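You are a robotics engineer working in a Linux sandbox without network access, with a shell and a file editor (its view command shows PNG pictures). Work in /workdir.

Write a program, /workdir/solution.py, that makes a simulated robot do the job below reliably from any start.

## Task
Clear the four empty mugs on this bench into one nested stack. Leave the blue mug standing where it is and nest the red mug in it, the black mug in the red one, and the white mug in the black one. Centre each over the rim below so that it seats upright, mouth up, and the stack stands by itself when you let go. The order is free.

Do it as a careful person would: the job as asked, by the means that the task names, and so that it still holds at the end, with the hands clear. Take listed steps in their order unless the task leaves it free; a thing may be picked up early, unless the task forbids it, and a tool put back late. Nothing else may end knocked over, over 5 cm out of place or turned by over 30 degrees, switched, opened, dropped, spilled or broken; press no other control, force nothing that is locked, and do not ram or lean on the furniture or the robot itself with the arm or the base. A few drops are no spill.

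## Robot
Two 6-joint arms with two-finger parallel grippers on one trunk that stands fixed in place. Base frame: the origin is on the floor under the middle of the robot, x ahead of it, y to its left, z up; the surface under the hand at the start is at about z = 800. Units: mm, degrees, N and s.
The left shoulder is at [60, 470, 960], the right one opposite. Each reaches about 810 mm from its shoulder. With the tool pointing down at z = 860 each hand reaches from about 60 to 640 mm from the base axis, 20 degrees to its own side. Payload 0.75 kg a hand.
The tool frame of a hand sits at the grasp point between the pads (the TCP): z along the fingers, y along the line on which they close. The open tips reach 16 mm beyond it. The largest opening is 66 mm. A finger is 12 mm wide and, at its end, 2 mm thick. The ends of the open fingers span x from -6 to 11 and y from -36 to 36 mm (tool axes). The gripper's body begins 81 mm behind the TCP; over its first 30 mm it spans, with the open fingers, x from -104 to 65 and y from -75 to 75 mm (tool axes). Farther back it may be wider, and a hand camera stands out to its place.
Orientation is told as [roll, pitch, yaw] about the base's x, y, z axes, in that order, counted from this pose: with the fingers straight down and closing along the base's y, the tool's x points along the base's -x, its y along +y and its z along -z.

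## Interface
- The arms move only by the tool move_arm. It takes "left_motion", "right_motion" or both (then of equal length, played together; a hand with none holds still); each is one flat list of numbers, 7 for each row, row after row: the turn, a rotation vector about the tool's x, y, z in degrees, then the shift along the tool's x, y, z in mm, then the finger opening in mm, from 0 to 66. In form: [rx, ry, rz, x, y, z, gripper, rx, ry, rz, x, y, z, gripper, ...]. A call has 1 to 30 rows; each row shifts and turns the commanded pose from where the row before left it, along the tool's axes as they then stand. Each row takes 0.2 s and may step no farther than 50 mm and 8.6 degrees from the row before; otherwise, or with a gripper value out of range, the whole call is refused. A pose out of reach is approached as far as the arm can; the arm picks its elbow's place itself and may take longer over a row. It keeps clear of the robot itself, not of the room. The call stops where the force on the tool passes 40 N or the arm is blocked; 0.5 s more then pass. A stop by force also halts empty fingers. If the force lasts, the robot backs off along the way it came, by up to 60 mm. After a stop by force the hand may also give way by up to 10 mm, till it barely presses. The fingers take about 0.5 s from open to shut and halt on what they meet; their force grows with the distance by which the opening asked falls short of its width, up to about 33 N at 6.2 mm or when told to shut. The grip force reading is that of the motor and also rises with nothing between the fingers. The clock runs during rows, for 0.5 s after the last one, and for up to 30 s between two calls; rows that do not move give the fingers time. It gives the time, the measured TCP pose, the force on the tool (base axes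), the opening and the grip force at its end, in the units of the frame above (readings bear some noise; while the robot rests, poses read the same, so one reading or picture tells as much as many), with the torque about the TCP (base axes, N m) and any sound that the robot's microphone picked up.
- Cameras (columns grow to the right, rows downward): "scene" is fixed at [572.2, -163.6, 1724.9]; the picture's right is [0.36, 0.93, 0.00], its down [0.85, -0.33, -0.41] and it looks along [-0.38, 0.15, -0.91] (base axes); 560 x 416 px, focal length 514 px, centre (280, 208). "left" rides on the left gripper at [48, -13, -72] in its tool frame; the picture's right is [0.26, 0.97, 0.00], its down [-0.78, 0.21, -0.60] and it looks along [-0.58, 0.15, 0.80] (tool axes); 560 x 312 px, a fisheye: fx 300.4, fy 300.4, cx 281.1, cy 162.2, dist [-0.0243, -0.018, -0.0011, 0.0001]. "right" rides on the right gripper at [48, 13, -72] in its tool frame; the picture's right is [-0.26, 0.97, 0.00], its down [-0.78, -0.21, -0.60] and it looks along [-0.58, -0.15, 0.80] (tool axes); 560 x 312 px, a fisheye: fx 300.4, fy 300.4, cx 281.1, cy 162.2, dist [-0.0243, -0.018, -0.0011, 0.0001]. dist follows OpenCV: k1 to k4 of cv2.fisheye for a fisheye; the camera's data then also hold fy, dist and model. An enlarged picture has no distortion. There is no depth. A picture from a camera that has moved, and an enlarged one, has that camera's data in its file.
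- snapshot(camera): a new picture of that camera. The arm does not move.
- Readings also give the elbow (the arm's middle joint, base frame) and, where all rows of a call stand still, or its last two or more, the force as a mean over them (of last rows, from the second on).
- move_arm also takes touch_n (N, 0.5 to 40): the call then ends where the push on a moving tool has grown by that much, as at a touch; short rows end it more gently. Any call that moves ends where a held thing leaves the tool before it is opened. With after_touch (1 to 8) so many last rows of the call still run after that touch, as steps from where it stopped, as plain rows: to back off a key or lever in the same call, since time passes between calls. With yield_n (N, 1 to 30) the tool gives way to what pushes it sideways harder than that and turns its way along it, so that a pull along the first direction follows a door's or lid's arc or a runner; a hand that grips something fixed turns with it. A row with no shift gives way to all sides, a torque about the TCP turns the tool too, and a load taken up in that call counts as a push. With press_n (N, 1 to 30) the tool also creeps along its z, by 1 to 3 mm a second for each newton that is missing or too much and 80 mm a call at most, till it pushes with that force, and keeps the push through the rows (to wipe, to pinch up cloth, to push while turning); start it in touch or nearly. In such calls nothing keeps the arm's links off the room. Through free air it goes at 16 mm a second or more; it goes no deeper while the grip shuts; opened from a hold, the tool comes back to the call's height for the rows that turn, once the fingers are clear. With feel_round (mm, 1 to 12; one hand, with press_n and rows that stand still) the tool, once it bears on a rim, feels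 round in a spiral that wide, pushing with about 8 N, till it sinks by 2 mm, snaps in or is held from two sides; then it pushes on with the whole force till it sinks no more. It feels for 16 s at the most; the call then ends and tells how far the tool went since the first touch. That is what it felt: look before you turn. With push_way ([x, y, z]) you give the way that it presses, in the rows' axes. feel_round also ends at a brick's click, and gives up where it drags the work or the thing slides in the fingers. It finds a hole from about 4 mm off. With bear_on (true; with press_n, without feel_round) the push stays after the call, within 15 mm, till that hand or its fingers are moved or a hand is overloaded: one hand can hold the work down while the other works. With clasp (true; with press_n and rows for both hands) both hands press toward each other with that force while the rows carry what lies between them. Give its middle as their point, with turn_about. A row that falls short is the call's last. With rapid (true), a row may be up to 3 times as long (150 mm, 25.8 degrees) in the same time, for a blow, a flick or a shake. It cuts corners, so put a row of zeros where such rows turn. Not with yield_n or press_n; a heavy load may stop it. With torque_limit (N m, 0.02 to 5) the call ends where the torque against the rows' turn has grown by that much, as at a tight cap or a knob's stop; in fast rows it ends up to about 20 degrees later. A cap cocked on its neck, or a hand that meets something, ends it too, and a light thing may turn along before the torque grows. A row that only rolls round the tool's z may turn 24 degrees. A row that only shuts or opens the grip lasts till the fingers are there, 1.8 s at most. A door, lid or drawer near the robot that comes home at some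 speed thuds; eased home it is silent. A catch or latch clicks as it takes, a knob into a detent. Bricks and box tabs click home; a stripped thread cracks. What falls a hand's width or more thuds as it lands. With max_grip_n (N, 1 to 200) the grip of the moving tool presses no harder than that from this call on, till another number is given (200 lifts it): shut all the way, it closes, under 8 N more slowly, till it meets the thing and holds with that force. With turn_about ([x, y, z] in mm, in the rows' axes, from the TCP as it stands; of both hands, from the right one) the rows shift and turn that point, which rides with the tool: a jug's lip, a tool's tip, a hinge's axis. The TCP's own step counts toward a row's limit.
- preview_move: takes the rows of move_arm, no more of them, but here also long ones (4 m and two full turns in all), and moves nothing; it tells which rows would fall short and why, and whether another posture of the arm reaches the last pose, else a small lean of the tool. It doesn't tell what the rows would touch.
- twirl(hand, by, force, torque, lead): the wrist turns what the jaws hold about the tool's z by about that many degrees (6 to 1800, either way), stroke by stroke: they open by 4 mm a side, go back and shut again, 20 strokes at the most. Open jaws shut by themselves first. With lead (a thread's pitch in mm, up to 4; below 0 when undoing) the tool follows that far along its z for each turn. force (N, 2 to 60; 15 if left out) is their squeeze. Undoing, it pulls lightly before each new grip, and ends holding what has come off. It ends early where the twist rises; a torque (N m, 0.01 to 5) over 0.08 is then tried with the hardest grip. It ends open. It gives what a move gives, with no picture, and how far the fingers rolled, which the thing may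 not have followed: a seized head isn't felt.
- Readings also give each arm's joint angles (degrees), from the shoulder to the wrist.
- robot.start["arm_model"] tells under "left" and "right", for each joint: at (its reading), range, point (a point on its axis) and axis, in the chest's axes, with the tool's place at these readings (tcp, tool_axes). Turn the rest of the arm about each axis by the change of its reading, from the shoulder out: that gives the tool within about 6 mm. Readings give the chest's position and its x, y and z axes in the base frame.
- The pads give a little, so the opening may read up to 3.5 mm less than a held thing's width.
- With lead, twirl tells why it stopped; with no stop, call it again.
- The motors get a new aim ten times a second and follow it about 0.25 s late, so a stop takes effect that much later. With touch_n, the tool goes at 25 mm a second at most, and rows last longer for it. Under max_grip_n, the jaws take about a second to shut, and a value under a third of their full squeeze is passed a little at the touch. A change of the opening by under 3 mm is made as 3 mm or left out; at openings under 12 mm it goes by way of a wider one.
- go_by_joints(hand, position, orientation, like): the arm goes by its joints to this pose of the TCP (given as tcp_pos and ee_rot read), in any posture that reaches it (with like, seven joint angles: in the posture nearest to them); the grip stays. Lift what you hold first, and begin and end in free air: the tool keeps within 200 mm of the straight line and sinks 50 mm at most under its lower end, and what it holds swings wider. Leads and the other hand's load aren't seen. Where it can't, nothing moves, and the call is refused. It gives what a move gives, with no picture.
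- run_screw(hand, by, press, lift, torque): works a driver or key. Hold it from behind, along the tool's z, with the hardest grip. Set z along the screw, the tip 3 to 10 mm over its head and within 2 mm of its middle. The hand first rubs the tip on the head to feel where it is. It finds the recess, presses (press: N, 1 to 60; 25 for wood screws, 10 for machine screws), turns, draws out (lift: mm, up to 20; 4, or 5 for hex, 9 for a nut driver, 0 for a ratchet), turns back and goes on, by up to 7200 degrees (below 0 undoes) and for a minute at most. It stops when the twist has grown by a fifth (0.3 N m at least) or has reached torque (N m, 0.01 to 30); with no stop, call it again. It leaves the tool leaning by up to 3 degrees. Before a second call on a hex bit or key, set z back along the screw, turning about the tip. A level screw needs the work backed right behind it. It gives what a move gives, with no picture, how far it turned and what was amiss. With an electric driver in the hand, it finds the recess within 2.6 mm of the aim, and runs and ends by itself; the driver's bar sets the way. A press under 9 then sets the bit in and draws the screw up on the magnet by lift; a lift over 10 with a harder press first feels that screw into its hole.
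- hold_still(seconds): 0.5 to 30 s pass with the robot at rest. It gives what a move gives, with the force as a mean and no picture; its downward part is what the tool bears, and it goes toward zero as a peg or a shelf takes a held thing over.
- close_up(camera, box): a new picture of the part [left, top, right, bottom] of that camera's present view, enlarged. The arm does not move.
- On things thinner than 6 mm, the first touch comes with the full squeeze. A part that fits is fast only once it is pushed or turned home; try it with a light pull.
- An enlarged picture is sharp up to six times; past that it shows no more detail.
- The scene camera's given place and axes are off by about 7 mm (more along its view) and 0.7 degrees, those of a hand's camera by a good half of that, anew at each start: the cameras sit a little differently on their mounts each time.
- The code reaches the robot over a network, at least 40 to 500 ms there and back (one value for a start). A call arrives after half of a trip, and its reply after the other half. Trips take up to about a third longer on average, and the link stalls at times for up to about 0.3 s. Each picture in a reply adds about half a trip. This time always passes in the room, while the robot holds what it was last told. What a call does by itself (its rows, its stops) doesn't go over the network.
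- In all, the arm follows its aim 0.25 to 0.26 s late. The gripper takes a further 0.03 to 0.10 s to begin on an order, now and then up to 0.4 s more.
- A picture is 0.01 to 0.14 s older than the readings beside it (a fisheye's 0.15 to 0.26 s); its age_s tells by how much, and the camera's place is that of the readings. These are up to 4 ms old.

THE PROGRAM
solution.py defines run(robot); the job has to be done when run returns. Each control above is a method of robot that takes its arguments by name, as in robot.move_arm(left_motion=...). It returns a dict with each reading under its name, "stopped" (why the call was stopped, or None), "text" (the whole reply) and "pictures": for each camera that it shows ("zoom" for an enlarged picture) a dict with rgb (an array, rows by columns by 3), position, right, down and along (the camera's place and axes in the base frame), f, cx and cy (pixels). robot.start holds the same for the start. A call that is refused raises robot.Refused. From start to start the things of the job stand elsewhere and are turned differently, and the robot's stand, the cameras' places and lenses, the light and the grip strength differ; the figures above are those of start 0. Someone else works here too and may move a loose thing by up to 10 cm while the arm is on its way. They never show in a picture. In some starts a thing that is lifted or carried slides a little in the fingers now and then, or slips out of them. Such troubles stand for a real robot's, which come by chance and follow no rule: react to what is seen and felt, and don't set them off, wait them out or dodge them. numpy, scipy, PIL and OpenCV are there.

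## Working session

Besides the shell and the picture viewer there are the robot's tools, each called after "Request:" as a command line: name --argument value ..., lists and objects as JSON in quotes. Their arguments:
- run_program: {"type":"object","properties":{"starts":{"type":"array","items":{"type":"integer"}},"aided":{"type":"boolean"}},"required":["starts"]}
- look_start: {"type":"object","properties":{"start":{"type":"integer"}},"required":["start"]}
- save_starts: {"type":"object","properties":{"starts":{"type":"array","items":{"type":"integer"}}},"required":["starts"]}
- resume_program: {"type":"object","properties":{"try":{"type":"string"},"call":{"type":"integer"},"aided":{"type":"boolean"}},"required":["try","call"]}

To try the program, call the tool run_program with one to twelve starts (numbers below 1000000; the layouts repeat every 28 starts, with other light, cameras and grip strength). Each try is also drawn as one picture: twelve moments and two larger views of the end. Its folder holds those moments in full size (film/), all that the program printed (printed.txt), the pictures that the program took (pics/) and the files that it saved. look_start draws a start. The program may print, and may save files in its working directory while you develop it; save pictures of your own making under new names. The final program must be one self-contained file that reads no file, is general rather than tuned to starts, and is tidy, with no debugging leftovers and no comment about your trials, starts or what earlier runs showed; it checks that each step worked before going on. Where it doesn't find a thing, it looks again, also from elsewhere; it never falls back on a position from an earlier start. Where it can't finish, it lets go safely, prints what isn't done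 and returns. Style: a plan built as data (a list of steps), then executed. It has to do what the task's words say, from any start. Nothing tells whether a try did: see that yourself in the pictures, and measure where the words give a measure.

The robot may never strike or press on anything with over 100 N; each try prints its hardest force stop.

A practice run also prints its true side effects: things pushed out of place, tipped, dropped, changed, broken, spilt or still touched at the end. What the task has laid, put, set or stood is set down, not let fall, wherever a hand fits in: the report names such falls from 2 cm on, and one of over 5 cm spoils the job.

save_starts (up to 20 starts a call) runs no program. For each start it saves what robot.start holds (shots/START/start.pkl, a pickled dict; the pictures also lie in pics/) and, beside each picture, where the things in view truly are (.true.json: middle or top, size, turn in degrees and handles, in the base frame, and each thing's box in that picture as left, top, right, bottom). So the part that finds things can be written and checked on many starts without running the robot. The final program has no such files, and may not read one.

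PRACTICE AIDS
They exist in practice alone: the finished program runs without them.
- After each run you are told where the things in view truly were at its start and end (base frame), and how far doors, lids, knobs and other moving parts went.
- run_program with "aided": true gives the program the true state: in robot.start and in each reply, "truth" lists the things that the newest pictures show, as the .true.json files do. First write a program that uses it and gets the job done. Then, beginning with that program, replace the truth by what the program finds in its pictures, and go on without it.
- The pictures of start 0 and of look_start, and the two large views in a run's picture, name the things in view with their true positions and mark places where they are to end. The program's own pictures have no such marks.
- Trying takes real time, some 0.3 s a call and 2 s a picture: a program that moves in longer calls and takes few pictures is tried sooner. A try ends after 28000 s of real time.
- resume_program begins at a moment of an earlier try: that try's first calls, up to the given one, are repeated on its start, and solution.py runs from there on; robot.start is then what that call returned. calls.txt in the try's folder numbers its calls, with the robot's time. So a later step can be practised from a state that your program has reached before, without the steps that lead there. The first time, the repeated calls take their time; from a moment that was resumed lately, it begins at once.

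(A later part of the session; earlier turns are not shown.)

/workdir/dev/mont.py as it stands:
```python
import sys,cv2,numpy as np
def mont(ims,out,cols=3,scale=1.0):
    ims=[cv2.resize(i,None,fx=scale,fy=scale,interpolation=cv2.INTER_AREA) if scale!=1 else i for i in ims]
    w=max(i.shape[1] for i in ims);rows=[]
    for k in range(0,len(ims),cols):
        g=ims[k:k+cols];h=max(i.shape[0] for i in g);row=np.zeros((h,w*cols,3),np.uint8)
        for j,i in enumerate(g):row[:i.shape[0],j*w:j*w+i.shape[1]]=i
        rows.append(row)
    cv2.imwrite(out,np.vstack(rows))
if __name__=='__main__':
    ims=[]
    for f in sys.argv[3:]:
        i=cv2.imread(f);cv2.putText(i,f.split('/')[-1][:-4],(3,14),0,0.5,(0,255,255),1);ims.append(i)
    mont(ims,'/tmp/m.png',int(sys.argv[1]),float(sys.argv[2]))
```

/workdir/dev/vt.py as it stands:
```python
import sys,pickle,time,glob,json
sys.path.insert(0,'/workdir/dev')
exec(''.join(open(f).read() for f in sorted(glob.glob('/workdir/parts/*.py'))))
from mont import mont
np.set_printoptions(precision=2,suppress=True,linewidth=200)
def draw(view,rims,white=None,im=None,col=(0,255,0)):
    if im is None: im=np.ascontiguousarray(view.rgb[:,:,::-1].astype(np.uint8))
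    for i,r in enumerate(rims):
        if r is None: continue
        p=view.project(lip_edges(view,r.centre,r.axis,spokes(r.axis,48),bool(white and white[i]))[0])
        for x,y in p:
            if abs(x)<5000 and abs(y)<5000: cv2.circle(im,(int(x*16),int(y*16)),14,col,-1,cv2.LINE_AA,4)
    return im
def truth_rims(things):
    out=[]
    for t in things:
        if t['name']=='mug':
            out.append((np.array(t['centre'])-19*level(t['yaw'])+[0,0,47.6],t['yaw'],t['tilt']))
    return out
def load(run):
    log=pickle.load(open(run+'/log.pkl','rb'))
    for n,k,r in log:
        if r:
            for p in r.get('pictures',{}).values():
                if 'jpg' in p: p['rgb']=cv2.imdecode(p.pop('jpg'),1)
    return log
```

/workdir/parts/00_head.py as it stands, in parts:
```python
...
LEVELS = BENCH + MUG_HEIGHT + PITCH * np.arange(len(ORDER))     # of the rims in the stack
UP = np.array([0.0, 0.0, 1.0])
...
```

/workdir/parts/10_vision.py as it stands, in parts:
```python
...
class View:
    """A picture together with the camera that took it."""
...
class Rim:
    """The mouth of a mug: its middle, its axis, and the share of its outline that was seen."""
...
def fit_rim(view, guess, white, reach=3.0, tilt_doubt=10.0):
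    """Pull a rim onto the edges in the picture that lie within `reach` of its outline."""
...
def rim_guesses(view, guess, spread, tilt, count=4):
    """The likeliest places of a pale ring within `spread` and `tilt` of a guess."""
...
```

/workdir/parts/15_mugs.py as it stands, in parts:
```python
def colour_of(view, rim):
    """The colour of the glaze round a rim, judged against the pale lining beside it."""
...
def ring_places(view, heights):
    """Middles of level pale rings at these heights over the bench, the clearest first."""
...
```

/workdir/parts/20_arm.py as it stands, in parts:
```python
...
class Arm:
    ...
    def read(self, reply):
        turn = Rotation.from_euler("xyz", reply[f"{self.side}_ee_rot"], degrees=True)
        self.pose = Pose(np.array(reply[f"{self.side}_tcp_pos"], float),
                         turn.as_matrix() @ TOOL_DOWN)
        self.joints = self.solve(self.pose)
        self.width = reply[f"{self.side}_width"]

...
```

Request:
run_program --starts '[1,2,4,7]' --aided true

```text
start 1: the program ran to its end; ended at 655 s after 328 calls; force stops 0; side effects: none; picture: runs/012_start1/film.png
truly, at the start (base frame, mm): mug middle [375.0, 177.0, 847.0], turned -125.0 degrees; mug middle [352.0, -11.0, 847.0], turned -79.0 degrees; mug middle [506.0, 57.0, 847.0], turned -89.0 degrees; mug middle [374.0, -148.0, 847.0], turned 10.0 degrees; blue second plug middle [602.0, 208.0, 807.0], turned 0.0 degrees; rehearsal cassette middle [607.0, -150.0, 805.0], turned -89.0 degrees; session bench purple drawer middle [456.0, 20.0, 678.0], slid to 0.0 (shut 0.0, open 340.0)
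truly, at the end (base frame, mm): mug middle [356.0, -10.0, 939.0], turned -67.0 degrees; mug middle [353.0, -11.0, 847.0], turned -79.0 degrees; mug middle [333.0, -4.0, 1030.0], turned -143.0 degrees; mug middle [334.0, 19.0, 1122.0], turned 127.0 degrees
truly, parts that move: session bench purple drawer slides from 0 (shut) to 340 (open) mm: 0 at the start, 0 to 0 on the way, 0 at the end; session bench black drawer slides from 0 (shut) to 340 (open) mm: 0 at the start, 0 to 0 on the way, 0 at the end; lead tester test button slides from 0 (shut) to 3 (open) mm: -0 at the start, -0 to -0 on the way, -0 at the end; session bench grey drawer slides from 0 (shut) to 340 (open) mm: 0 at the start, 0 to 0 on the way, 0 at the end; television remote mute button slides from 0 (shut) to 3 (open) mm: -0 at the start, -0 to -0 on the way, -0 at the end
Setback: the black mug is not where it should be.
Setback: the black mug is not where it should be.
Setback: the black mug is not where it should be.
Setback: the black mug is not where it should be.
Setback: the black mug is not where it should be.
Setback: the white mug is not where it should be.
The four mugs stand in one stack.

start 2: the program ran to its end; ended at 669 s after 392 calls; force stops 0; side effects: none; picture: runs/012_start2/film.png
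truly, at the start (base frame, mm): mug middle [359.0, 204.0, 847.0], turned -30.0 degrees; mug middle [379.0, 30.0, 847.0], turned 17.0 degrees; mug middle [523.0, 24.0, 847.0], turned 92.0 degrees; mug middle [453.0, -200.0, 847.0], turned 26.0 degrees; blue second plug middle [602.0, 208.0, 807.0], turned 0.0 degrees; blue first plug middle [677.0, 218.0, 807.0], turned 0.0 degrees; blue patch lead middle [640.0, 63.0, 804.0]; rehearsal cassette middle [607.0, -150.0, 805.0], turned -89.0 degrees; microphone lead middle [639.0, 431.0, 805.0]
truly, at the end (base frame, mm): mug middle [351.0, 11.0, 939.0], turned -128.0 degrees; mug middle [379.0, 30.0, 847.0], turned 17.0 degrees; mug middle [552.0, -121.0, 847.0], turned 52.0 degrees; mug middle [453.0, -200.0, 847.0], turned 26.0 degrees; rehearsal cassette middle [615.0, -152.0, 805.0], turned -94.0 degrees; blank cassette middle [697.0, -160.0, 805.0], turned -86.0 degrees; old drive middle [657.0, -310.0, 873.0], turned -90.0 degrees; blue patch lead middle [640.0, 63.0, 804.0]; backup drive middle [727.0, -310.0, 873.0], turned -90.0 degrees; demo cassette middle [787.0, -150.0, 805.0], turned -89.0 degrees; session drive middle [797.0, -310.0, 873.0], turned -90.0 degrees; red patch lead middle [770.0, 64.0, 804.0]; lead tester power switch middle [865.0, -130.0, 850.0], turned to -0.0 degrees (shut 0.0, open 50.0); red foam windscreen middle [602.0, -425.0, 835.0]; cassette record key middle [887.0, -255.0, 874.0], slid to -0.0 (shut 0.0, open 3.0); blue second plug middle [602.0, 208.0, 807.0], turned 0.0 degrees
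truly, parts that move: session bench purple drawer slides from 0 (shut) to 340 (open) mm: 0 at the start, 0 to 0 on the way, 0 at the end; session bench black drawer slides from 0 (shut) to 340 (open) mm: 0 at the start, 0 to 0 on the way, 0 at the end; lead tester power switch turns from 0 (shut) to 50 (open) degrees: -0 at the start, -0 to -0 on the way, -0 at the end; lead tester test button slides from 0 (shut) to 3 (open) mm: -0 at the start, -0 to -0 on the way, -0 at the end; cassette record key slides from 0 (shut) to 3 (open) mm: -0 at the start, -0 to -0 on the way, -0 at the end; cassette play key slides from 0 (shut) to 3 (open) mm: -0 at the start, -0 to -0 on the way, -0 at the end
Setback: the red mug is not where it should be.
Setback: the fingers did not get round the rim of the black mug.
Setback: the red mug is not where it should be.
Setback: the red mug is not where it should be.
Setback: the red mug is not where it should be.
Setback: the red mug is not where it should be.
Setback: the red mug is not where it should be.
Setback: the red mug is not where it should be.
Setback: the red mug is not where it should be.
Setback: the red mug is not where it should be.
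Setback: the fingers did not get round the rim of the black mug.
Not done

start 4: the program ran to its end; ended at 387 s after 265 calls; force stops 0; side effects: mug0 tipped; mug4 tipped; mug4 is still touched; picture: runs/012_start4/film.png
truly, at the start (base frame, mm): mug middle [305.0, 267.0, 847.0], turned 90.0 degrees; mug middle [324.0, 69.0, 847.0], turned -16.0 degrees; mug middle [469.0, 55.0, 847.0], turned 69.0 degrees; mug middle [379.0, -178.0, 847.0], turned 105.0 degrees; rehearsal cassette middle [557.0, -150.0, 805.0], turned -89.0 degrees; blue second plug middle [552.0, 208.0, 807.0], turned 0.0 degrees
truly, at the end (base frame, mm): mug middle [286.0, 86.0, 923.0], turned -175.0 degrees; mug middle [324.0, 69.0, 847.0], turned -14.0 degrees; mug middle [203.0, 200.0, 844.0], turned -177.0 degrees; mug middle [441.0, 19.0, 847.0], turned 27.0 degrees; red foam windscreen middle [552.0, -425.0, 835.0]
truly, parts that move: session bench purple drawer slides from 0 (shut) to 340 (open) mm: 0 at the start, 0 to 0 on the way, 0 at the end; session bench black drawer slides from 0 (shut) to 340 (open) mm: 0 at the start, 0 to 0 on the way, 0 at the end; lead tester test button slides from 0 (shut) to 3 (open) mm: -0 at the start, -0 to -0 on the way, -0 at the end; cassette play key slides from 0 (shut) to 3 (open) mm: -0 at the start, -0 to -0 on the way, -0 at the end; lead tester power switch turns from 0 (shut) to 50 (open) degrees: -0 at the start, -0 to -0 on the way, -0 at the end
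Setback: the black mug is not where it should be.
Setback: the black mug is not where it should be.
Setback: the left arm was stopped: stopped in row 10 (left hand): the held thing left the tool; the commanded pose is now the measured one.
Setback: the black mug is not where it should be.
Setback: the white mug is not where it should be.
Setback: the white mug is not where it should be.
The four mugs stand in one stack.

start 7: the program ran to its end; ended at 540 s after 304 calls; force stops 0; side effects: none; picture: runs/012_start7/film.png
truly, at the start (base frame, mm): mug middle [360.0, 303.0, 847.0], turned -42.0 degrees; mug middle [330.0, 65.0, 847.0], turned 153.0 degrees; mug middle [474.0, 67.0, 847.0], turned -74.0 degrees; mug middle [436.0, -154.0, 847.0], turned -91.0 degrees; blue second plug middle [552.0, 208.0, 807.0], turned 0.0 degrees; rehearsal cassette middle [557.0, -150.0, 805.0], turned -89.0 degrees; blue patch lead middle [590.0, 63.0, 804.0]; session bench purple drawer middle [406.0, 20.0, 678.0], slid to 0.0 (shut 0.0, open 340.0); blue first plug middle [627.0, 218.0, 807.0], turned 0.0 degrees; microphone lead middle [589.0, 431.0, 805.0]
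truly, at the end (base frame, mm): mug middle [330.0, 49.0, 939.0], turned -154.0 degrees; mug middle [330.0, 65.0, 847.0], turned 153.0 degrees; mug middle [363.0, 50.0, 1030.0], turned -15.0 degrees; mug middle [346.0, 37.0, 1121.0], turned -94.0 degrees; red foam windscreen middle [552.0, -425.0, 835.0]; television remote mute button middle [587.0, -534.0, 824.0], slid to -0.0 (shut 0.0, open 3.0)
truly, parts that move: session bench purple drawer slides from 0 (shut) to 340 (open) mm: 0 at the start, 0 to 0 on the way, 0 at the end; session bench black drawer slides from 0 (shut) to 340 (open) mm: 0 at the start, 0 to 0 on the way, 0 at the end; lead tester test button slides from 0 (shut) to 3 (open) mm: -0 at the start, -0 to -0 on the way, -0 at the end; lead tester power switch turns from 0 (shut) to 50 (open) degrees: -0 at the start, -0 to -0 on the way, -0 at the end; headphone amplifier power switch turns from 0 (shut) to 50 (open) degrees: -0 at the start, -0 to -0 on the way, -0 at the end; cassette record key slides from 0 (shut) to 3 (open) mm: -0 at the start, -0 to -0 on the way, -0 at the end; television remote mute button slides from 0 (shut) to 3 (open) mm: -0 at the start, -0 to -0 on the way, -0 at the end
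Setback: the black mug is not where it should be.
Setback: the black mug is not where it should be.
Setback: the black mug is not where it should be.
Setback: the black mug is not where it should be.
Setback: the black mug is not where it should be.
The four mugs stand in one stack.
```

```bash
cd /workdir; cut -c1-215 runs/012_start4/dbg.txt | sed 's/  */ /g' | grep -v -E "approach|shut|lifted" | head -70
```

```text
 8 7.3 survey {'blue': ([298.0, 88.0, 895.0], 344.0), 'red': ([299.0, 264.0, 895.0], 90.0), 'black': ([455.0, 49.0, 895.0], 68.0), 'white': ([372.0, -183.0, 895.0], 104.0)} T:(305 248 894 t0) (305 74 894 t0) (46
 8 7.3 choose left 15.0 1 -130.0 -50.0 goal [298.4 87.6 985.5] cost4.9
 21 26.6 down 1.0048107617906434 tcp [333.2 231.7 889.6] w36.1 F[ 1. -1. -7.]
 29 39.9 watch seen0.87 0.87 [319.2 55.4 883. ] [319.3 55.5 882.9] [1.2 2.7] [1.2 2.7]
 30 46.2 carried err [ 1.4 -0. -1.8] tcp [ 330. 110.3 1016.7] w4.8 F[ 2. -2. 4.]
 31 46.2 seat off [ 0.5 8.8 39.3] tilt [-6.2 -0.4] seen0.76 tcp [ 330. 110.3 1016.7] w4.8 F[ 2. -2. 4.] T:(304 80 1023 t6) (305 74 894 t0) (462 37 894 t0) (383 -196 894 t0)
 32 46.2 seat off [ 0.2 8. 39.2] tilt [-6. 0.] seen0.74 tcp [ 330. 110.3 1016.7] w4.8 F[ 2. -2. 4.] T:(304 80 1023 t6) (305 74 894 t0) (462 37 894 t0) (383 -196 894 t0)
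 34 48.9 seat off [ 2.8 2.3 25.6] tilt [-0.2 -0.4] seen0.76 tcp [ 340.9 104.2 1001.6] w4.8 F[-14. 15. -10.] T:(311 74 1011 t1) (305 74 894 t0) (462 37 894 t0) (383 -196 894 t0)
 36 50.8 seat off [-0.5 0.6 12.6] tilt [-0.1 0. ] seen0.75 tcp [337.9 103.1 988.2] w4.8 F[ 2. -2. 5.] T:(308 73 998 t1) (305 74 894 t0) (462 37 894 t0) (383 -196 894 t0)
 38 52.1 seat off [-0.9 -0.4 7.6] tilt [0.1 0.1] seen0.76 tcp [337.8 103. 983.3] w4.8 F[ 2. -3. 4.] T:(308 72 993 t1) (305 74 894 t0) (462 37 894 t0) (383 -196 894 t0)
 40 53.5 seat off [ 0.1 -0.8 1. ] tilt [0.1 0.2] seen0.76 tcp [338.8 102.5 976.8] w4.8 F[ 2. -3. 7.] T:(309 72 986 t1) (306 74 895 t0) (462 37 894 t0) (383 -196 894 t0)
 42 54.8 seat off [ 0.1 -0.7 0.9] tilt [0.3 0.3] seen0.78 tcp [338.9 102.6 976.6] w4.8 F[ 2. -2. 7.] T:(309 72 986 t1) (306 74 895 t0) (462 37 894 t0) (383 -196 894 t0)
 43 56.6 opened tcp [338.7 102.5 974.7] w13.9 F[-0. 1. 3.]
 44 56.6 seat off [ 1.4 -0.8 0.7] tilt [-4.4 2.2] seen0.70 tcp [338.7 102.5 974.7] w13.9 F[-0. 1. 3.] T:(307 73 984 t5) (305 74 894 t0) (462 37 894 t0) (383 -196 894 t0)
 47 59.9 seat off [ 2.6 -6.3 8.3] tilt [-1.5 3.7] seen0.71 tcp [338.3 102.2 980.1] w4.8 F[ -1. 1. -12.] T:(310 69 993 t3) (305 73 894 t0) (462 37 894 t0) (383 -196 894 t0)
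 49 61.9 seat off [ 1.3 1.5 22.9] tilt [-0.2 -0.5] seen0.69 tcp [338.4 104.1 996.4] w4.8 F[-12. 16. -9.] T:(310 74 1008 t1) (305 73 894 t0) (462 37 894 t0) (383 -196 894 t0)
 51 63.7 seat off [ 0.3 -1.1 7.6] tilt [0. 0.] seen0.72 tcp [338.1 102.9 980.1] w4.8 F[ 3. -3. 4.] T:(309 73 992 t1) (305 73 894 t0) (462 37 894 t0) (383 -196 894 t0)
 53 65.1 seat off [-0.8 -2.4 1.6] tilt [0.5 0.5] seen0.68 tcp [337.8 102.6 973.7] w4.8 F[ 3. -4. 8.] T:(308 72 986 t1) (306 72 895 t1) (462 37 894 t0) (383 -196 894 t0)
 55 66.3 seat off [-0.7 -2.5 1.6] tilt [0.9 0.8] seen0.70 tcp [338.2 102.8 973.4] w4.8 F[ 4. -6. 11.] T:(309 72 987 t1) (306 72 895 t1) (462 37 894 t0) (383 -196 894 t0)
 56 68.1 opened tcp [338.3 103.1 972. ] w13.9 F[ 4. -4. 5.]
 57 68.1 seat off [-1.3 -1.5 1.1] tilt [0.2 1. ] seen0.75 tcp [338.3 103.1 972. ] w13.9 F[ 4. -4. 5.] T:(307 73 986 t1) (305 73 894 t0) (462 37 894 t0) (383 -196 894 t0)
 60 72.4 seat off [-1.3 -1.4 1.1] tilt [0.2 1.1] seen0.99 tcp [ 338.9 102.3 1035.1] w29.7 F[ -1. 0. -10.] T:(307 73 986 t1) (305 73 894 t0) (462 37 894 t0) (383 -196 894 t0)
 67 84.3 survey {'red': ([299.0, 86.0, 985.0], 174.0), 'black': ([455.0, 49.0, 895.0], 68.0), 'white': ([372.0, -183.0, 895.0], 104.0)} T:(307 73 986 t1) (305 73 894 t0) (462 37 894 t0) (383 -196 894 t0)
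 67 84.3 choose left 25.0 1 -80.0 -40.0 goal [ 298.7 87. 1076. ] cost6.8
 73 95.7 SETBACK the black mug is not where it should be tcp [478. 58. 943.4] w35.9 F[-23. 16. -4.]
 81 104.6 survey {'red': ([299.0, 86.0, 986.0], 174.0), 'black': ([455.0, 49.0, 895.0], 68.0), 'white': ([372.0, -183.0, 895.0], 104.0)} T:(307 73 986 t1) (305 73 894 t0) (462 37 894 t0) (383 -196 894 t0)
 81 104.6 choose left 25.0 1 -80.0 -40.0 goal [ 298.7 87. 1076. ] cost6.8
 87 115.2 SETBACK the black mug is not where it should be tcp [477.1 52.9 944. ] w35.9 F[-22. 15. -5.]
 95 124.1 survey {'red': ([299.0, 86.0, 985.0], 174.0), 'black': ([455.0, 49.0, 895.0], 68.0), 'white': ([372.0, -183.0, 895.0], 104.0)} T:(307 73 986 t1) (305 73 894 t0) (462 37 894 t0) (383 -196 894 t0)
 95 124.1 choose left 25.0 1 -80.0 -40.0 goal [ 298.7 87. 1076. ] cost6.8
108 141.2 down 2.3014443178995045 tcp [496. 53.5 886.9] w35.9 F[-17. 13. -4.]
116 155.4 watch seen0.81 0.80 [307.1 57.8 970.7] [307.1 57.5 971. ] [3. 3.] [2.9 3.2]
117 159.7 SETBACK the left arm was stopped: stopped in row 10 (left hand): the held thing left the tool; the commanded pose is now the measured one tcp [ 464.8 121.6 1095.9] w0.0 F[-0. -1. -1.]
128 176.4 survey {'red': ([299.0, 86.0, 986.0], 174.0), 'black': ([510.0, 117.0, 895.0], 76.0), 'white': ([372.0, -183.0, 895.0], 104.0)} T:(307 73 986 t1) (305 73 894 t0) (522 105 898 t6) (383 -196 894 t0)
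128 176.4 choose left 15.0 -1 -70.0 -100.0 goal [ 298.7 87. 1076. ] cost5.9
144 195.0 down 1.285720406371833 tcp [472.5 103.6 883.6] w36.1 F[ -1. 1. -10.]
152 209.2 watch seen0.87 0.87 [299. 61.5 969.8] [298.9 60.8 970.2] [3.1 2.7] [3.1 2.8]
153 214.8 carried err [-0.3 0.5 -2.4] tcp [ 260.9 92.1 1106.6] w3.7 F[ 1. -2. 6.]
154 214.8 seat off [-5.4 1.7 41.2] tilt [-4.6 3.8] seen0.82 tcp [ 260.9 92.1 1106.6] w3.7 F[ 1. -2. 6.] T:(307 73 986 t1) (305 73 894 t0) (298 77 1116 t5) (383 -196 894 t0)
155 214.8 seat off [-5.2 1.2 41.2] tilt [-4.7 4. ] seen0.85 tcp [ 260.9 92.1 1106.6] w3.7 F[ 1. -2. 6.] T:(307 73 986 t1) (305 73 894 t0) (298 77 1116 t5) (383 -196 894 t0)
157 217.3 seat off [ 0.2 -1. 21.6] tilt [0.2 0.1] seen0.83 tcp [ 273.3 83.9 1091.5] w3.7 F[-12. 17. -14.] T:(307 73 986 t1) (305 73 894 t0) (307 72 1096 t2) (383 -196 894 t0)
159 219.2 seat off [ 2.8 1.7 15.5] tilt [-1.1 0.5] seen0.82 tcp [ 273.9 87.7 1084.3] w3.7 F[ 11. -16. 5.] T:(307 73 986 t1) (305 73 894 t0) (309 75 1090 t1) (383 -196 894 t0)
161 220.4 seat off [-1.4 0.3 15. ] tilt [-0.1 0.3] seen0.83 tcp [ 271.4 86.1 1084.4] w3.7 F[-12. 16. -15.] T:(307 73 986 t1) (305 73 894 t0) (305 73 1089 t2) (383 -196 894 t0)
163 221.8 seat off [-0.5 0.8 4.9] tilt [ 0.4 -0.3] seen0.83 tcp [ 272.6 85.5 1074.9] w3.7 F[-1. 0. 1.] T:(307 73 986 t1) (305 73 894 t0) (306 73 1079 t3) (383 -196 894 t0)
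165 223.3 seat off [ 0.2 -1.2 2.8] tilt [-0.1 0.5] seen0.82 tcp [ 272.4 85.1 1072.6] w3.7 F[ 13. -18. 8.] T:(307 73 986 t1) (305 73 894 t0) (306 72 1078 t2) (383 -196 894 t0)
167 224.5 seat off [ 0.1 -1.4 2.8] tilt [-0.4 0.7] seen0.82 tcp [ 271.9 85.4 1072.4] w3.7 F[ 13. -17. 9.] T:(307 73 986 t1) (305 73 894 t0) (306 72 1078 t1) (383 -196 894 t0)
168 226.3 opened tcp [ 271.8 85.3 1072.5] w13.9 F[ 10. -15. 6.]
169 226.3 seat off [ 0.1 -1.4 3. ] tilt [-0.1 0.7] seen0.82 tcp [ 271.8 85.3 1072.5] w13.9 F[ 10. -15. 6.] T:(307 73 986 t1) (305 73 894 t0) (306 73 1077 t1) (383 -196 894 t0)
172 230.6 seat off [-0.1 -1.1 2.8] tilt [0. 0.7] seen1.00 tcp [ 270.4 86. 1133.9] w29.7 F[-12. 18. -16.] T:(307 73 986 t1) (305 73 894 t0) (306 73 1077 t1) (383 -196 894 t0)
179 245.8 survey {'black': ([299.0, 85.0, 1076.0], 56.0), 'white': ([372.0, -183.0, 895.0], 104.0)} T:(307 73 986 t1) (305 73 894 t0) (306 73 1077 t1) (383 -196 894 t0)
179 245.8 choose right 15.0 -1 100.0 20.0 goal [440. -0. 895.] cost2.6
192 262.7 down 0.9037967765040849 tcp [ 422. -187. 883.8] w36.1 F[-1. -1. -8.]
195 272.8 carried err [-1.2 -0.8 -1.4] tcp [453.6 -35.6 926.6] w4.0 F[3. 1. 3.]
204 284.5 survey {'black': ([299.0, 85.0, 1076.0], 56.0), 'white': ([430.0, 20.0, 895.0], 18.0)} T:(307 73 986 t1) (305 73 894 t0) (306 73 1077 t1) (438 8 894 t0)
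204 284.5 choose left 35.0 -1 -140.0 -90.0 goal [ 299.1 85.4 1166.5] cost10.8
218 304.0 down 3.1498052091228423 tcp [418.3 51. 889.6] w35.9 F[ 22. -17. -2.]
225 318.6 SETBACK the black mug is not where it should be tcp [417.2 53.9 938.8] w6.4 F[ 8. -6. -7.]
226 321.1 carried err [ 0.6 3.6 -5.4] tcp [404.9 51.1 922.6] w6.4 F[ 30. -22. -3.]
239 345.9 survey {'black': ([299.0, 85.0, 1076.0], 56.0), 'white': ([417.0, 22.0, 895.0], 26.0)} T:(307 73 986 t1) (305 73 894 t0) (306 73 1077 t1) (424 10 894 t0)
239 345.9 choose left 45.0 1 -120.0 -70.0 goal [ 299.1 85.4 1166.5] cost10.3
244 356.1 SETBACK the white mug is not where it should be tcp [454.4 2.8 950.8] w36.3 F[-29. 20. -3.]
252 365.4 survey {'black': ([299.0, 85.0, 1076.0], 56.0), 'white': ([417.0, 22.0, 895.0], 26.0)} T:(307 73 986 t1) (305 73 894 t0) (306 73 1077 t1) (424 10 894 t0)
252 365.4 choose left 45.0 1 -120.0 -70.0 goal [ 299.1 85.4 1166.5] cost10.3
257 375.0 SETBACK the white mug is not where it should be tcp [446.8 7.2 948.3] w36.3 F[-30. 19. -3.]
263 379.9 survey {'black': ([299.0, 85.0, 1076.0], 56.0), 'white': ([207.0, -303.0, 1166.0], 238.0)} T:(307 73 986 t1) (305 73 894 t0) (306 73 1077 t1) (424 10 894 t0)
```

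```bash
cd /workdir; cat > dev/fails.py <<'EOF'
# usage: fails.py run... : montage of the last zoom before each setback
exec(open('/workdir/dev/vt.py').read())
ims=[]
for run in sys.argv[1:]:
    log=load('/workdir/runs/'+run);n=0;last=None
    for name,k,r in log[1:]:
        if not name.startswith('note'): n+=1
        if r and 'zoom' in r.get('pictures',{}): last=(n,r['pictures']['zoom'],k['camera'])
        if name=='note:SETBACK' and last[0]==n:
            im=np.ascontiguousarray(last[1]['rgb'][:,:,::-1]);im=cv2.resize(im,(300,300*im.shape[0]//im.shape[1]))
            c=np.zeros((300,300,3),np.uint8);c[:min(300,im.shape[0])]=im[:300]
            cv2.putText(c,'%s #%d %s'%(run[4:],n,last[2]),(3,14),0,.45,(0,255,0));ims.append(c)
ims=ims[:20]
while len(ims)%5: ims.append(ims[0]*0)
cv2.imwrite('/tmp/m.png',np.vstack([np.hstack(ims[i:i+5]) for i in range(0,len(ims),5)]))
EOF
python3 dev/fails.py 012_start4 012_start1 012_start7 012_start2
```

```text
(no output)
```

View /tmp/m.png

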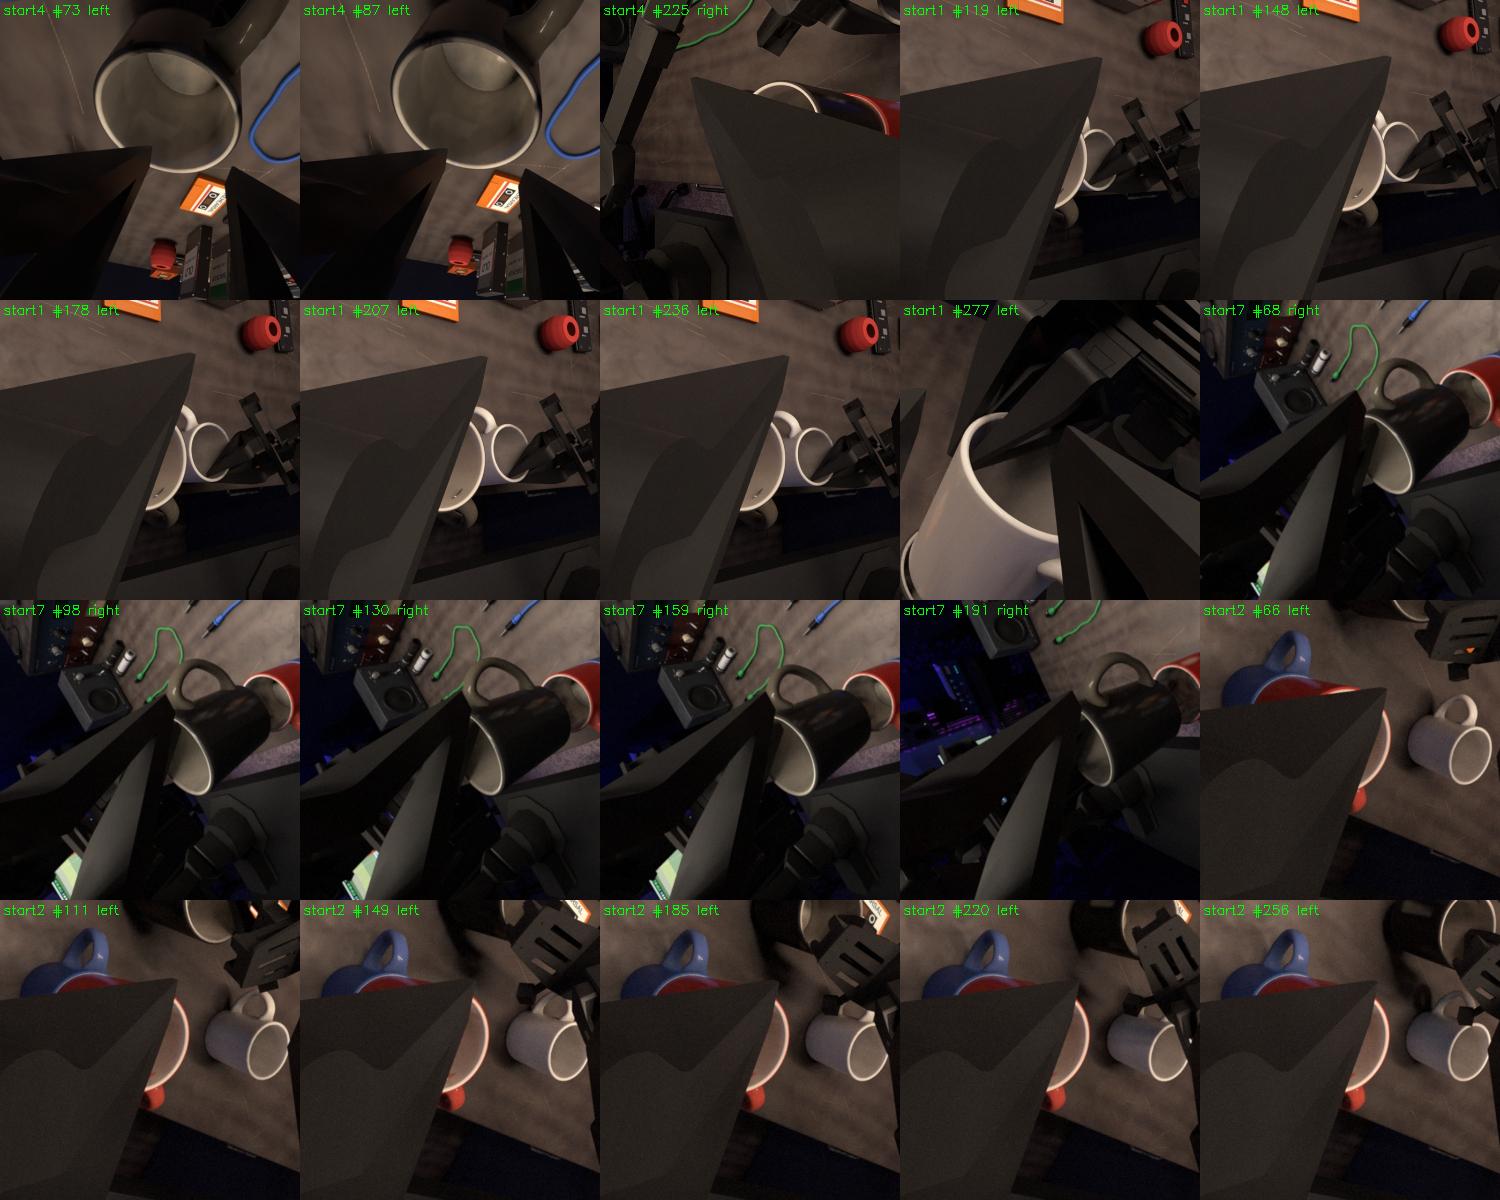

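```bash
cd /workdir; cat >> dev/vt.py <<'EOF'
def call(log,n):
    return [e for e in log[1:] if not e[0].startswith('note')][n-1]
def vw(log,n):
    p=call(log,n)[2]['pictures'];return View(next(iter(p.values())))
EOF
cat > /tmp/a.py <<'EOF'
exec(open('/workdir/dev/vt.py').read())
log=load('/workdir/runs/012_start4')
for n,c,ctr in ((73,'black',(462,37,895)),(87,'black',(462,37,895)),(244,'white',(424,10,895)),(257,'white',(424,10,895))):
    print(n,call(log,n)[0])
    v=vw(log,n)
    for g in rim_guesses(v,Rim(np.array(ctr,float),UP),30,10):
        r=fit_rim(v,g,c=='white');print('  ',r.centre,np.degrees(r.axis[:2]),'%.2f'%r.seen,colour_of(v,r))
ims=[draw(vw(log,n),[]) for n in (244,257,261,263)]
v=vw(log,261)
for p in ring_places(v,LEVELS): r=fit_rim(v,Rim(p,UP),False,tilt_doubt=3);print(p,r.centre,r.seen)
ims=[cv2.resize(i,(400*i.shape[1]//i.shape[0],400)) for i in ims]
cv2.imwrite('/tmp/m.png',np.hstack(ims))
EOF
python3 /tmp/a.py; sed -n 238,266p runs/012_start4/calls.txt | tr '\n' ';'
```

```text
73 close_up
   [457.73  48.49 901.34] [3.22 0.32] 0.83 white
   [457.95  47.55 901.47] [ 3.6  -1.23] 0.64 white
   [458.05  47.4  901.27] [ 3.76 -1.01] 0.61 white
   [462.84  57.81 919.63] [-6.61 -4.99] 0.28 white
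87 close_up
   [457.92  48.6  901.01] [3.19 0.21] 0.84 white
   [458.29  47.42 900.93] [ 3.82 -1.26] 0.65 white
   [457.93  48.58 901.03] [3.21 0.15] 0.82 white
   [457.93  48.58 901.02] [3.2  0.18] 0.84 white
244 snapshot
   [426.66  21.71 903.29] [ 2.93 -0.06] 0.45 white
   [426.73  21.92 903.38] [2.88 0.01] 0.46 white
   [417.09 -30.66 902.68] [-9.81 -4.91] 0.00 white
   [426.69  21.89 903.38] [ 2.84 -0.01] 0.46 white
257 snapshot
   [427.21  22.22 903.83] [ 2.71 -0.02] 0.51 white
   [427.2   22.19 903.82] [ 2.71 -0.02] 0.51 white
   [431.65 -25.21 887.23] [ -7.41 -12.95] 0.03 blue
   [460.13  16.17 934.22] [-10.29 -14.8 ] 0.12 white
[ 300.   84. 1076.] [ 304.37   83.98 1088.22] 1.0
[ 540.  -106.   985.5] [ 539.96  -99.15 1021.58] 0.3541666666666667
[ 210.  -300.  1166.5] [ 243.42 -269.39 1218.5 ] 0.5277777777777778
[ 336.   264.  1166.5] [ 339.51  260.16 1172.97] 0.3611111111111111
[406.   18.  985.5] [402.72  17.08 952.19] 0.24305555555555555
[548.  78. 895.] [550.61  76.27 928.31] 0.2361111111111111
[360.  142.  985.5] [348.99 146.94 937.61] 0.2847222222222222
[ 270.   342.  1166.5] [ 282.31  330.95 1189.23] 0.22916666666666666
238 346.8 s close_up;239 347.0 s close_up;240 353.9 s move_arm;241 354.0 s snapshot;242 354.2 s close_up;243 356.1 s move_arm;244 356.1 s snapshot;245 357.6 s move_arm;246 360.2 s move_arm;247 365.4 s move_arm;248 365.6 s snapshot;249 365.9 s close_up;250 366.0 s close_up;251 366.2 s close_up;252 366.4 s close_up;253 373.0 s move_arm;254 373.1 s snapshot;255 373.2 s close_up;256 375.0 s move_arm;257 375.1 s snapshot;258 376.5 s move_arm;259 378.9 s move_arm;260 379.9 s move_arm;261 380.0 s snapshot;262 380.4 s close_up;263 380.5 s close_up;264 385.7 s move_arm;265 386.6 s move_arm;
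```

View /tmp/m.png

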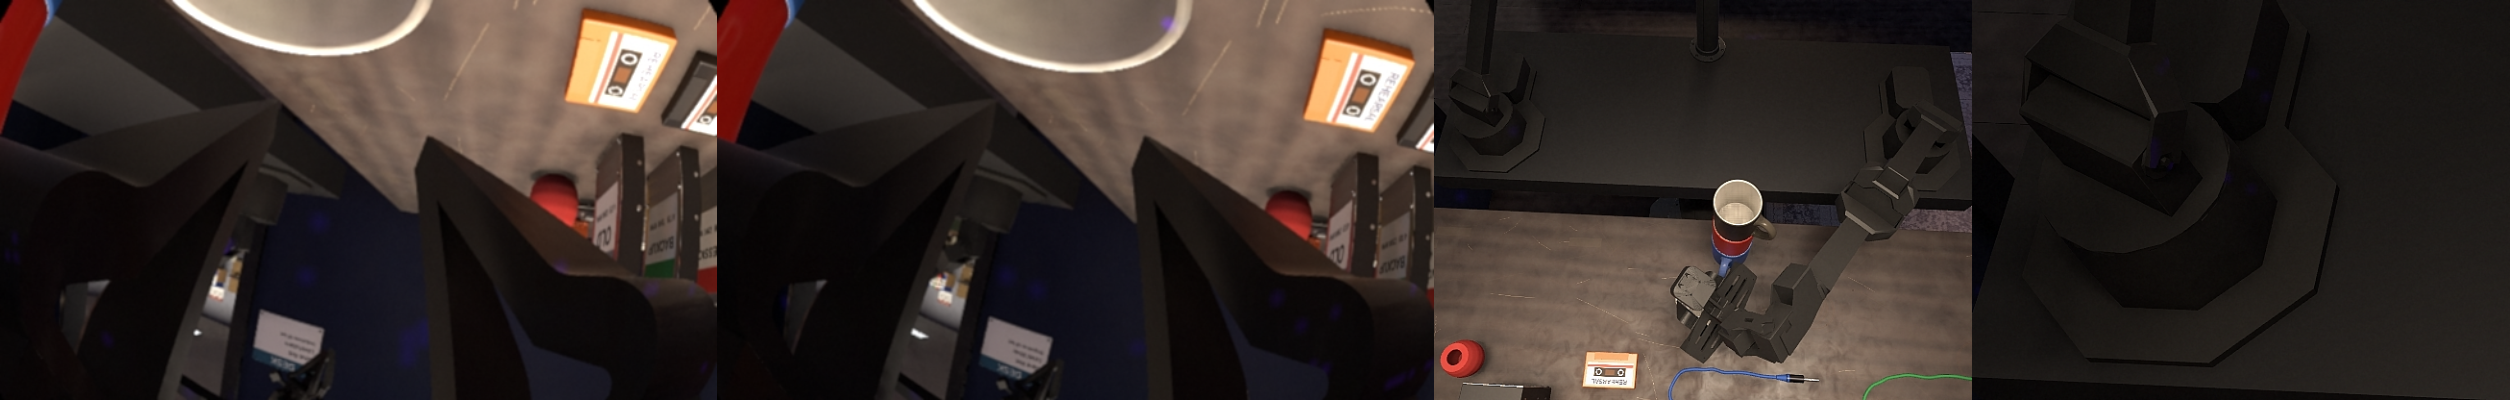

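```bash
cd /workdir; cat > /tmp/a.py <<'EOF'
exec(open('/workdir/dev/vt.py').read())
log=load('/workdir/runs/012_start4')
for n in (259,260,264,265):
    c=call(log,n);m=np.array(list(c[1].values())[0]).reshape(-1,7);print(n,list(c[1]),len(m),m[:3],m.sum(0));print(c[2]['text'][:700]);print(c[2]['left_tcp_pos'],c[2]['left_joint angles'])
print(call(log,117)[2]['text'][:900])
EOF
python3 /tmp/a.py
```

```text
259 ['left_motion'] 9 [[-0.25  0.06  0.31 -6.77  0.22 -6.39 36.  ]
 [ 0.03 -0.12  0.01 -6.   -0.36 -5.1  36.  ]
 [ 0.02 -0.03  0.01 -5.8  -0.07 -5.15 36.  ]] [  0.37  -0.09  -0.27 -37.3  -11.03 -34.21 324.  ]
time_s: 378.9
left_tcp_pos: [440.1, 11.8, 996.4]
left_ee_rot: [-8.8, -47.0, -115.7]
left_ft_force: [-5.8, 3.0, 1.9]
left_moment: [-0.08, -0.26, 0.27]
left_width: 36.3
left_gripper_force: 0.0
left_joint angles: [36.0, 61.6, 0.0, 12.9, 48.9, 101.7, -71.4]
left_elbow: [296.2, 298.2, 1050.9]
right_tcp_pos: [246.9, -524.5, 1120.2]
right_ee_rot: [-1.3, -20.4, 2.0]
right_ft_force: [2.5, -0.9, 0.4]
right_moment: [0.01, -0.04, 0.01]
right_width: 29.9
right_gripper_force: 0.0
right_joint angles: [-24.1, -42.6, 0.0, 115.9, 7.7, 87.7, -24.9]
right_elbow: [-85.0, -405.0, 1220.9]
left joints allow a turn about the tool's z of: [0.0, 0.0]
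chest position: [-0.1, -0.0, 960.0]
chest axes: [[1.0, 0.0, 0.0], [0
[440.1, 11.8, 996.4] [36.0, 61.6, 0.0, 12.9, 48.9, 101.7, -71.4]
260 ['left_motion'] 25 [[ -2.27   2.6   -0.92   5.03   2.8  -14.97  36.  ]
 [ -1.81   0.78  -2.69   4.41   0.88 -21.04  36.  ]
 [ -2.75   1.13  -4.1    7.61   0.34 -31.37  36.  ]] [ -66.59   16.46 -102.97  462.84   21.6  -412.01  900.  ]
time_s: 379.9
left_tcp_pos: [440.5, 11.7, 998.5]
left_ee_rot: [-8.2, -47.1, -116.2]
left_ft_force: [-4.3, 2.1, 2.1]
left_moment: [-0.12, -0.23, 0.25]
left_width: 36.3
left_gripper_force: 0.1
left_joint angles: [36.0, 61.6, 0.0, 12.4, 48.9, 101.7, -71.4]
left_elbow: [297.1, 297.9, 1049.9]
left hand out of reach, approached as far as the arm can: row 1 (row 1: the arm is stretched; short by 18.0 mm and 4.0 degrees)
right_tcp_pos: [246.9, -524.5, 1120.2]
right_ee_rot: [-1.3, -20.4, 2.0]
right_ft_force: [1.7, -0.8, 1.2]
right_moment: [-0.03, -0.07, 0.03]
right_width: 29.9
right_gripper_force: 0.1
right_joint angles: [-24.1, -42.6, 0.0, 115.9, 7.7, 87.7, -24.9]
right_elbow: [-85.0, -405.0, 1220.9
[440.5, 11.7, 998.5] [36.0, 61.6, 0.0, 12.4, 48.9, 101.7, -71.4]
264 ['left_motion'] 30 [[  4.38  -0.87   6.22 -12.3  -32.74  10.71  36.  ]
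 [  4.38  -0.87   6.22 -15.55 -30.31  13.33  36.  ]
 [  4.38  -0.87   6.22 -18.46 -27.34  15.8   36.  ]] [  15.55   -2.19   18.18  -12.32  -67.31  -71.74 1080.  ]
time_s: 385.7
left_tcp_pos: [-4.3, -5.6, 1138.6]
left_ee_rot: [25.9, -41.5, 129.4]
left_ft_force: [-3.7, 11.8, -2.4]
left_moment: [-0.22, -0.04, 0.32]
left_width: 36.3
left_gripper_force: 0.0
left_joint angles: [81.3, 45.6, 0.0, 15.3, 56.6, 125.5, -107.2]
left_elbow: [99.0, 216.8, 1127.1]
left hand out of reach, approached as far as the arm can: row 20 (row 20: joint 5 at its end (1 is at the shoulder); short by 42.0 mm and 7.0 degrees)
right_tcp_pos: [246.8, -524.5, 1120.3]
right_ee_rot: [-1.3, -20.5, 2.0]
right_ft_force: [2.0, -1.0, 0.4]
right_moment: [0.0, -0.05, 0.04]
right_width: 29.9
right_gripper_force: 0.2
right_joint angles: [-24.1, -42.6, 0.0, 115.9, 7.7, 87.7, -24.9]
right_elbow: 
[-4.3, -5.6, 1138.6] [81.3, 45.6, 0.0, 15.3, 56.6, 125.5, -107.2]
265 ['left_motion'] 8 [[-2.25  0.16 -3.51 20.87  3.71 -4.21 36.  ]
 [-2.25  0.16 -3.51 20.61  5.14 -3.98 36.  ]
 [-2.28  0.12 -3.54 21.06  4.45 -1.61 36.  ]] [-15.94   0.8  -24.78 145.05  36.14  -5.91 288.  ]
time_s: 386.6
left_tcp_pos: [1.6, -13.9, 1126.0]
left_ee_rot: [25.2, -42.9, 131.9]
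left_ft_force: [-3.0, 10.7, -5.6]
left_moment: [-0.15, -0.06, 0.2]
left_width: 36.3
left_gripper_force: 0.0
left_joint angles: [80.5, 45.8, 0.0, 18.0, 55.9, 123.7, -107.9]
left_elbow: [102.9, 216.8, 1126.1]
left hand out of reach, approached as far as the arm can: row 1 (row 1: joint 5 at its end (1 is at the shoulder); short by 11.0 mm and 2.0 degrees)
right_tcp_pos: [246.8, -524.5, 1120.3]
right_ee_rot: [-1.3, -20.5, 2.0]
right_ft_force: [1.7, -1.4, 0.3]
right_moment: [-0.03, -0.02, 0.03]
right_width: 29.9
right_gripper_force: 0.0
right_joint angles: [-24.1, -42.6, 0.0, 115.9, 7.7, 87.7, -24.9]
right_elbow: 
[1.6, -13.9, 1126.0] [80.5, 45.8, 0.0, 18.0, 55.9, 123.7, -107.9]
time_s: 159.7
left_tcp_pos: [464.8, 121.6, 1095.9]
left_ee_rot: [-2.5, -23.1, -60.4]
left_ft_force: [-0.2, -0.9, -0.8]
left_moment: [0.02, -0.1, 0.05]
left_width: 0.0
left_gripper_force: 25.8
left_joint angles: [36.5, 23.0, 0.0, 54.2, 11.6, 82.7, -23.9]
left_elbow: [197.9, 367.9, 1213.1]
right_tcp_pos: [301.8, -29.2, 1171.4]
right_ee_rot: [-36.3, 16.9, 146.1]
right_ft_force: [-4.6, -10.8, -10.2]
right_moment: [0.24, -0.17, 0.08]
right_width: 66.0
right_gripper_force: 0.1
right_joint angles: [69.6, 8.6, 0.0, 66.4, -22.6, 72.3, -81.5]
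right_elbow: [95.9, -373.1, 1248.0]
left joints allow a turn about the tool's z of: [150.0, -200.0]
chest position: [-0.1, -0.0, 960.0]
chest axes: [[1.0, 0.0, 0.0], [0.0, 1.0, 0.0], [0.0, 0.0, 1.0]]
heard: thud
stopped in row 10 (left hand): the held thing left the tool; the commanded pose is now the measured one
```

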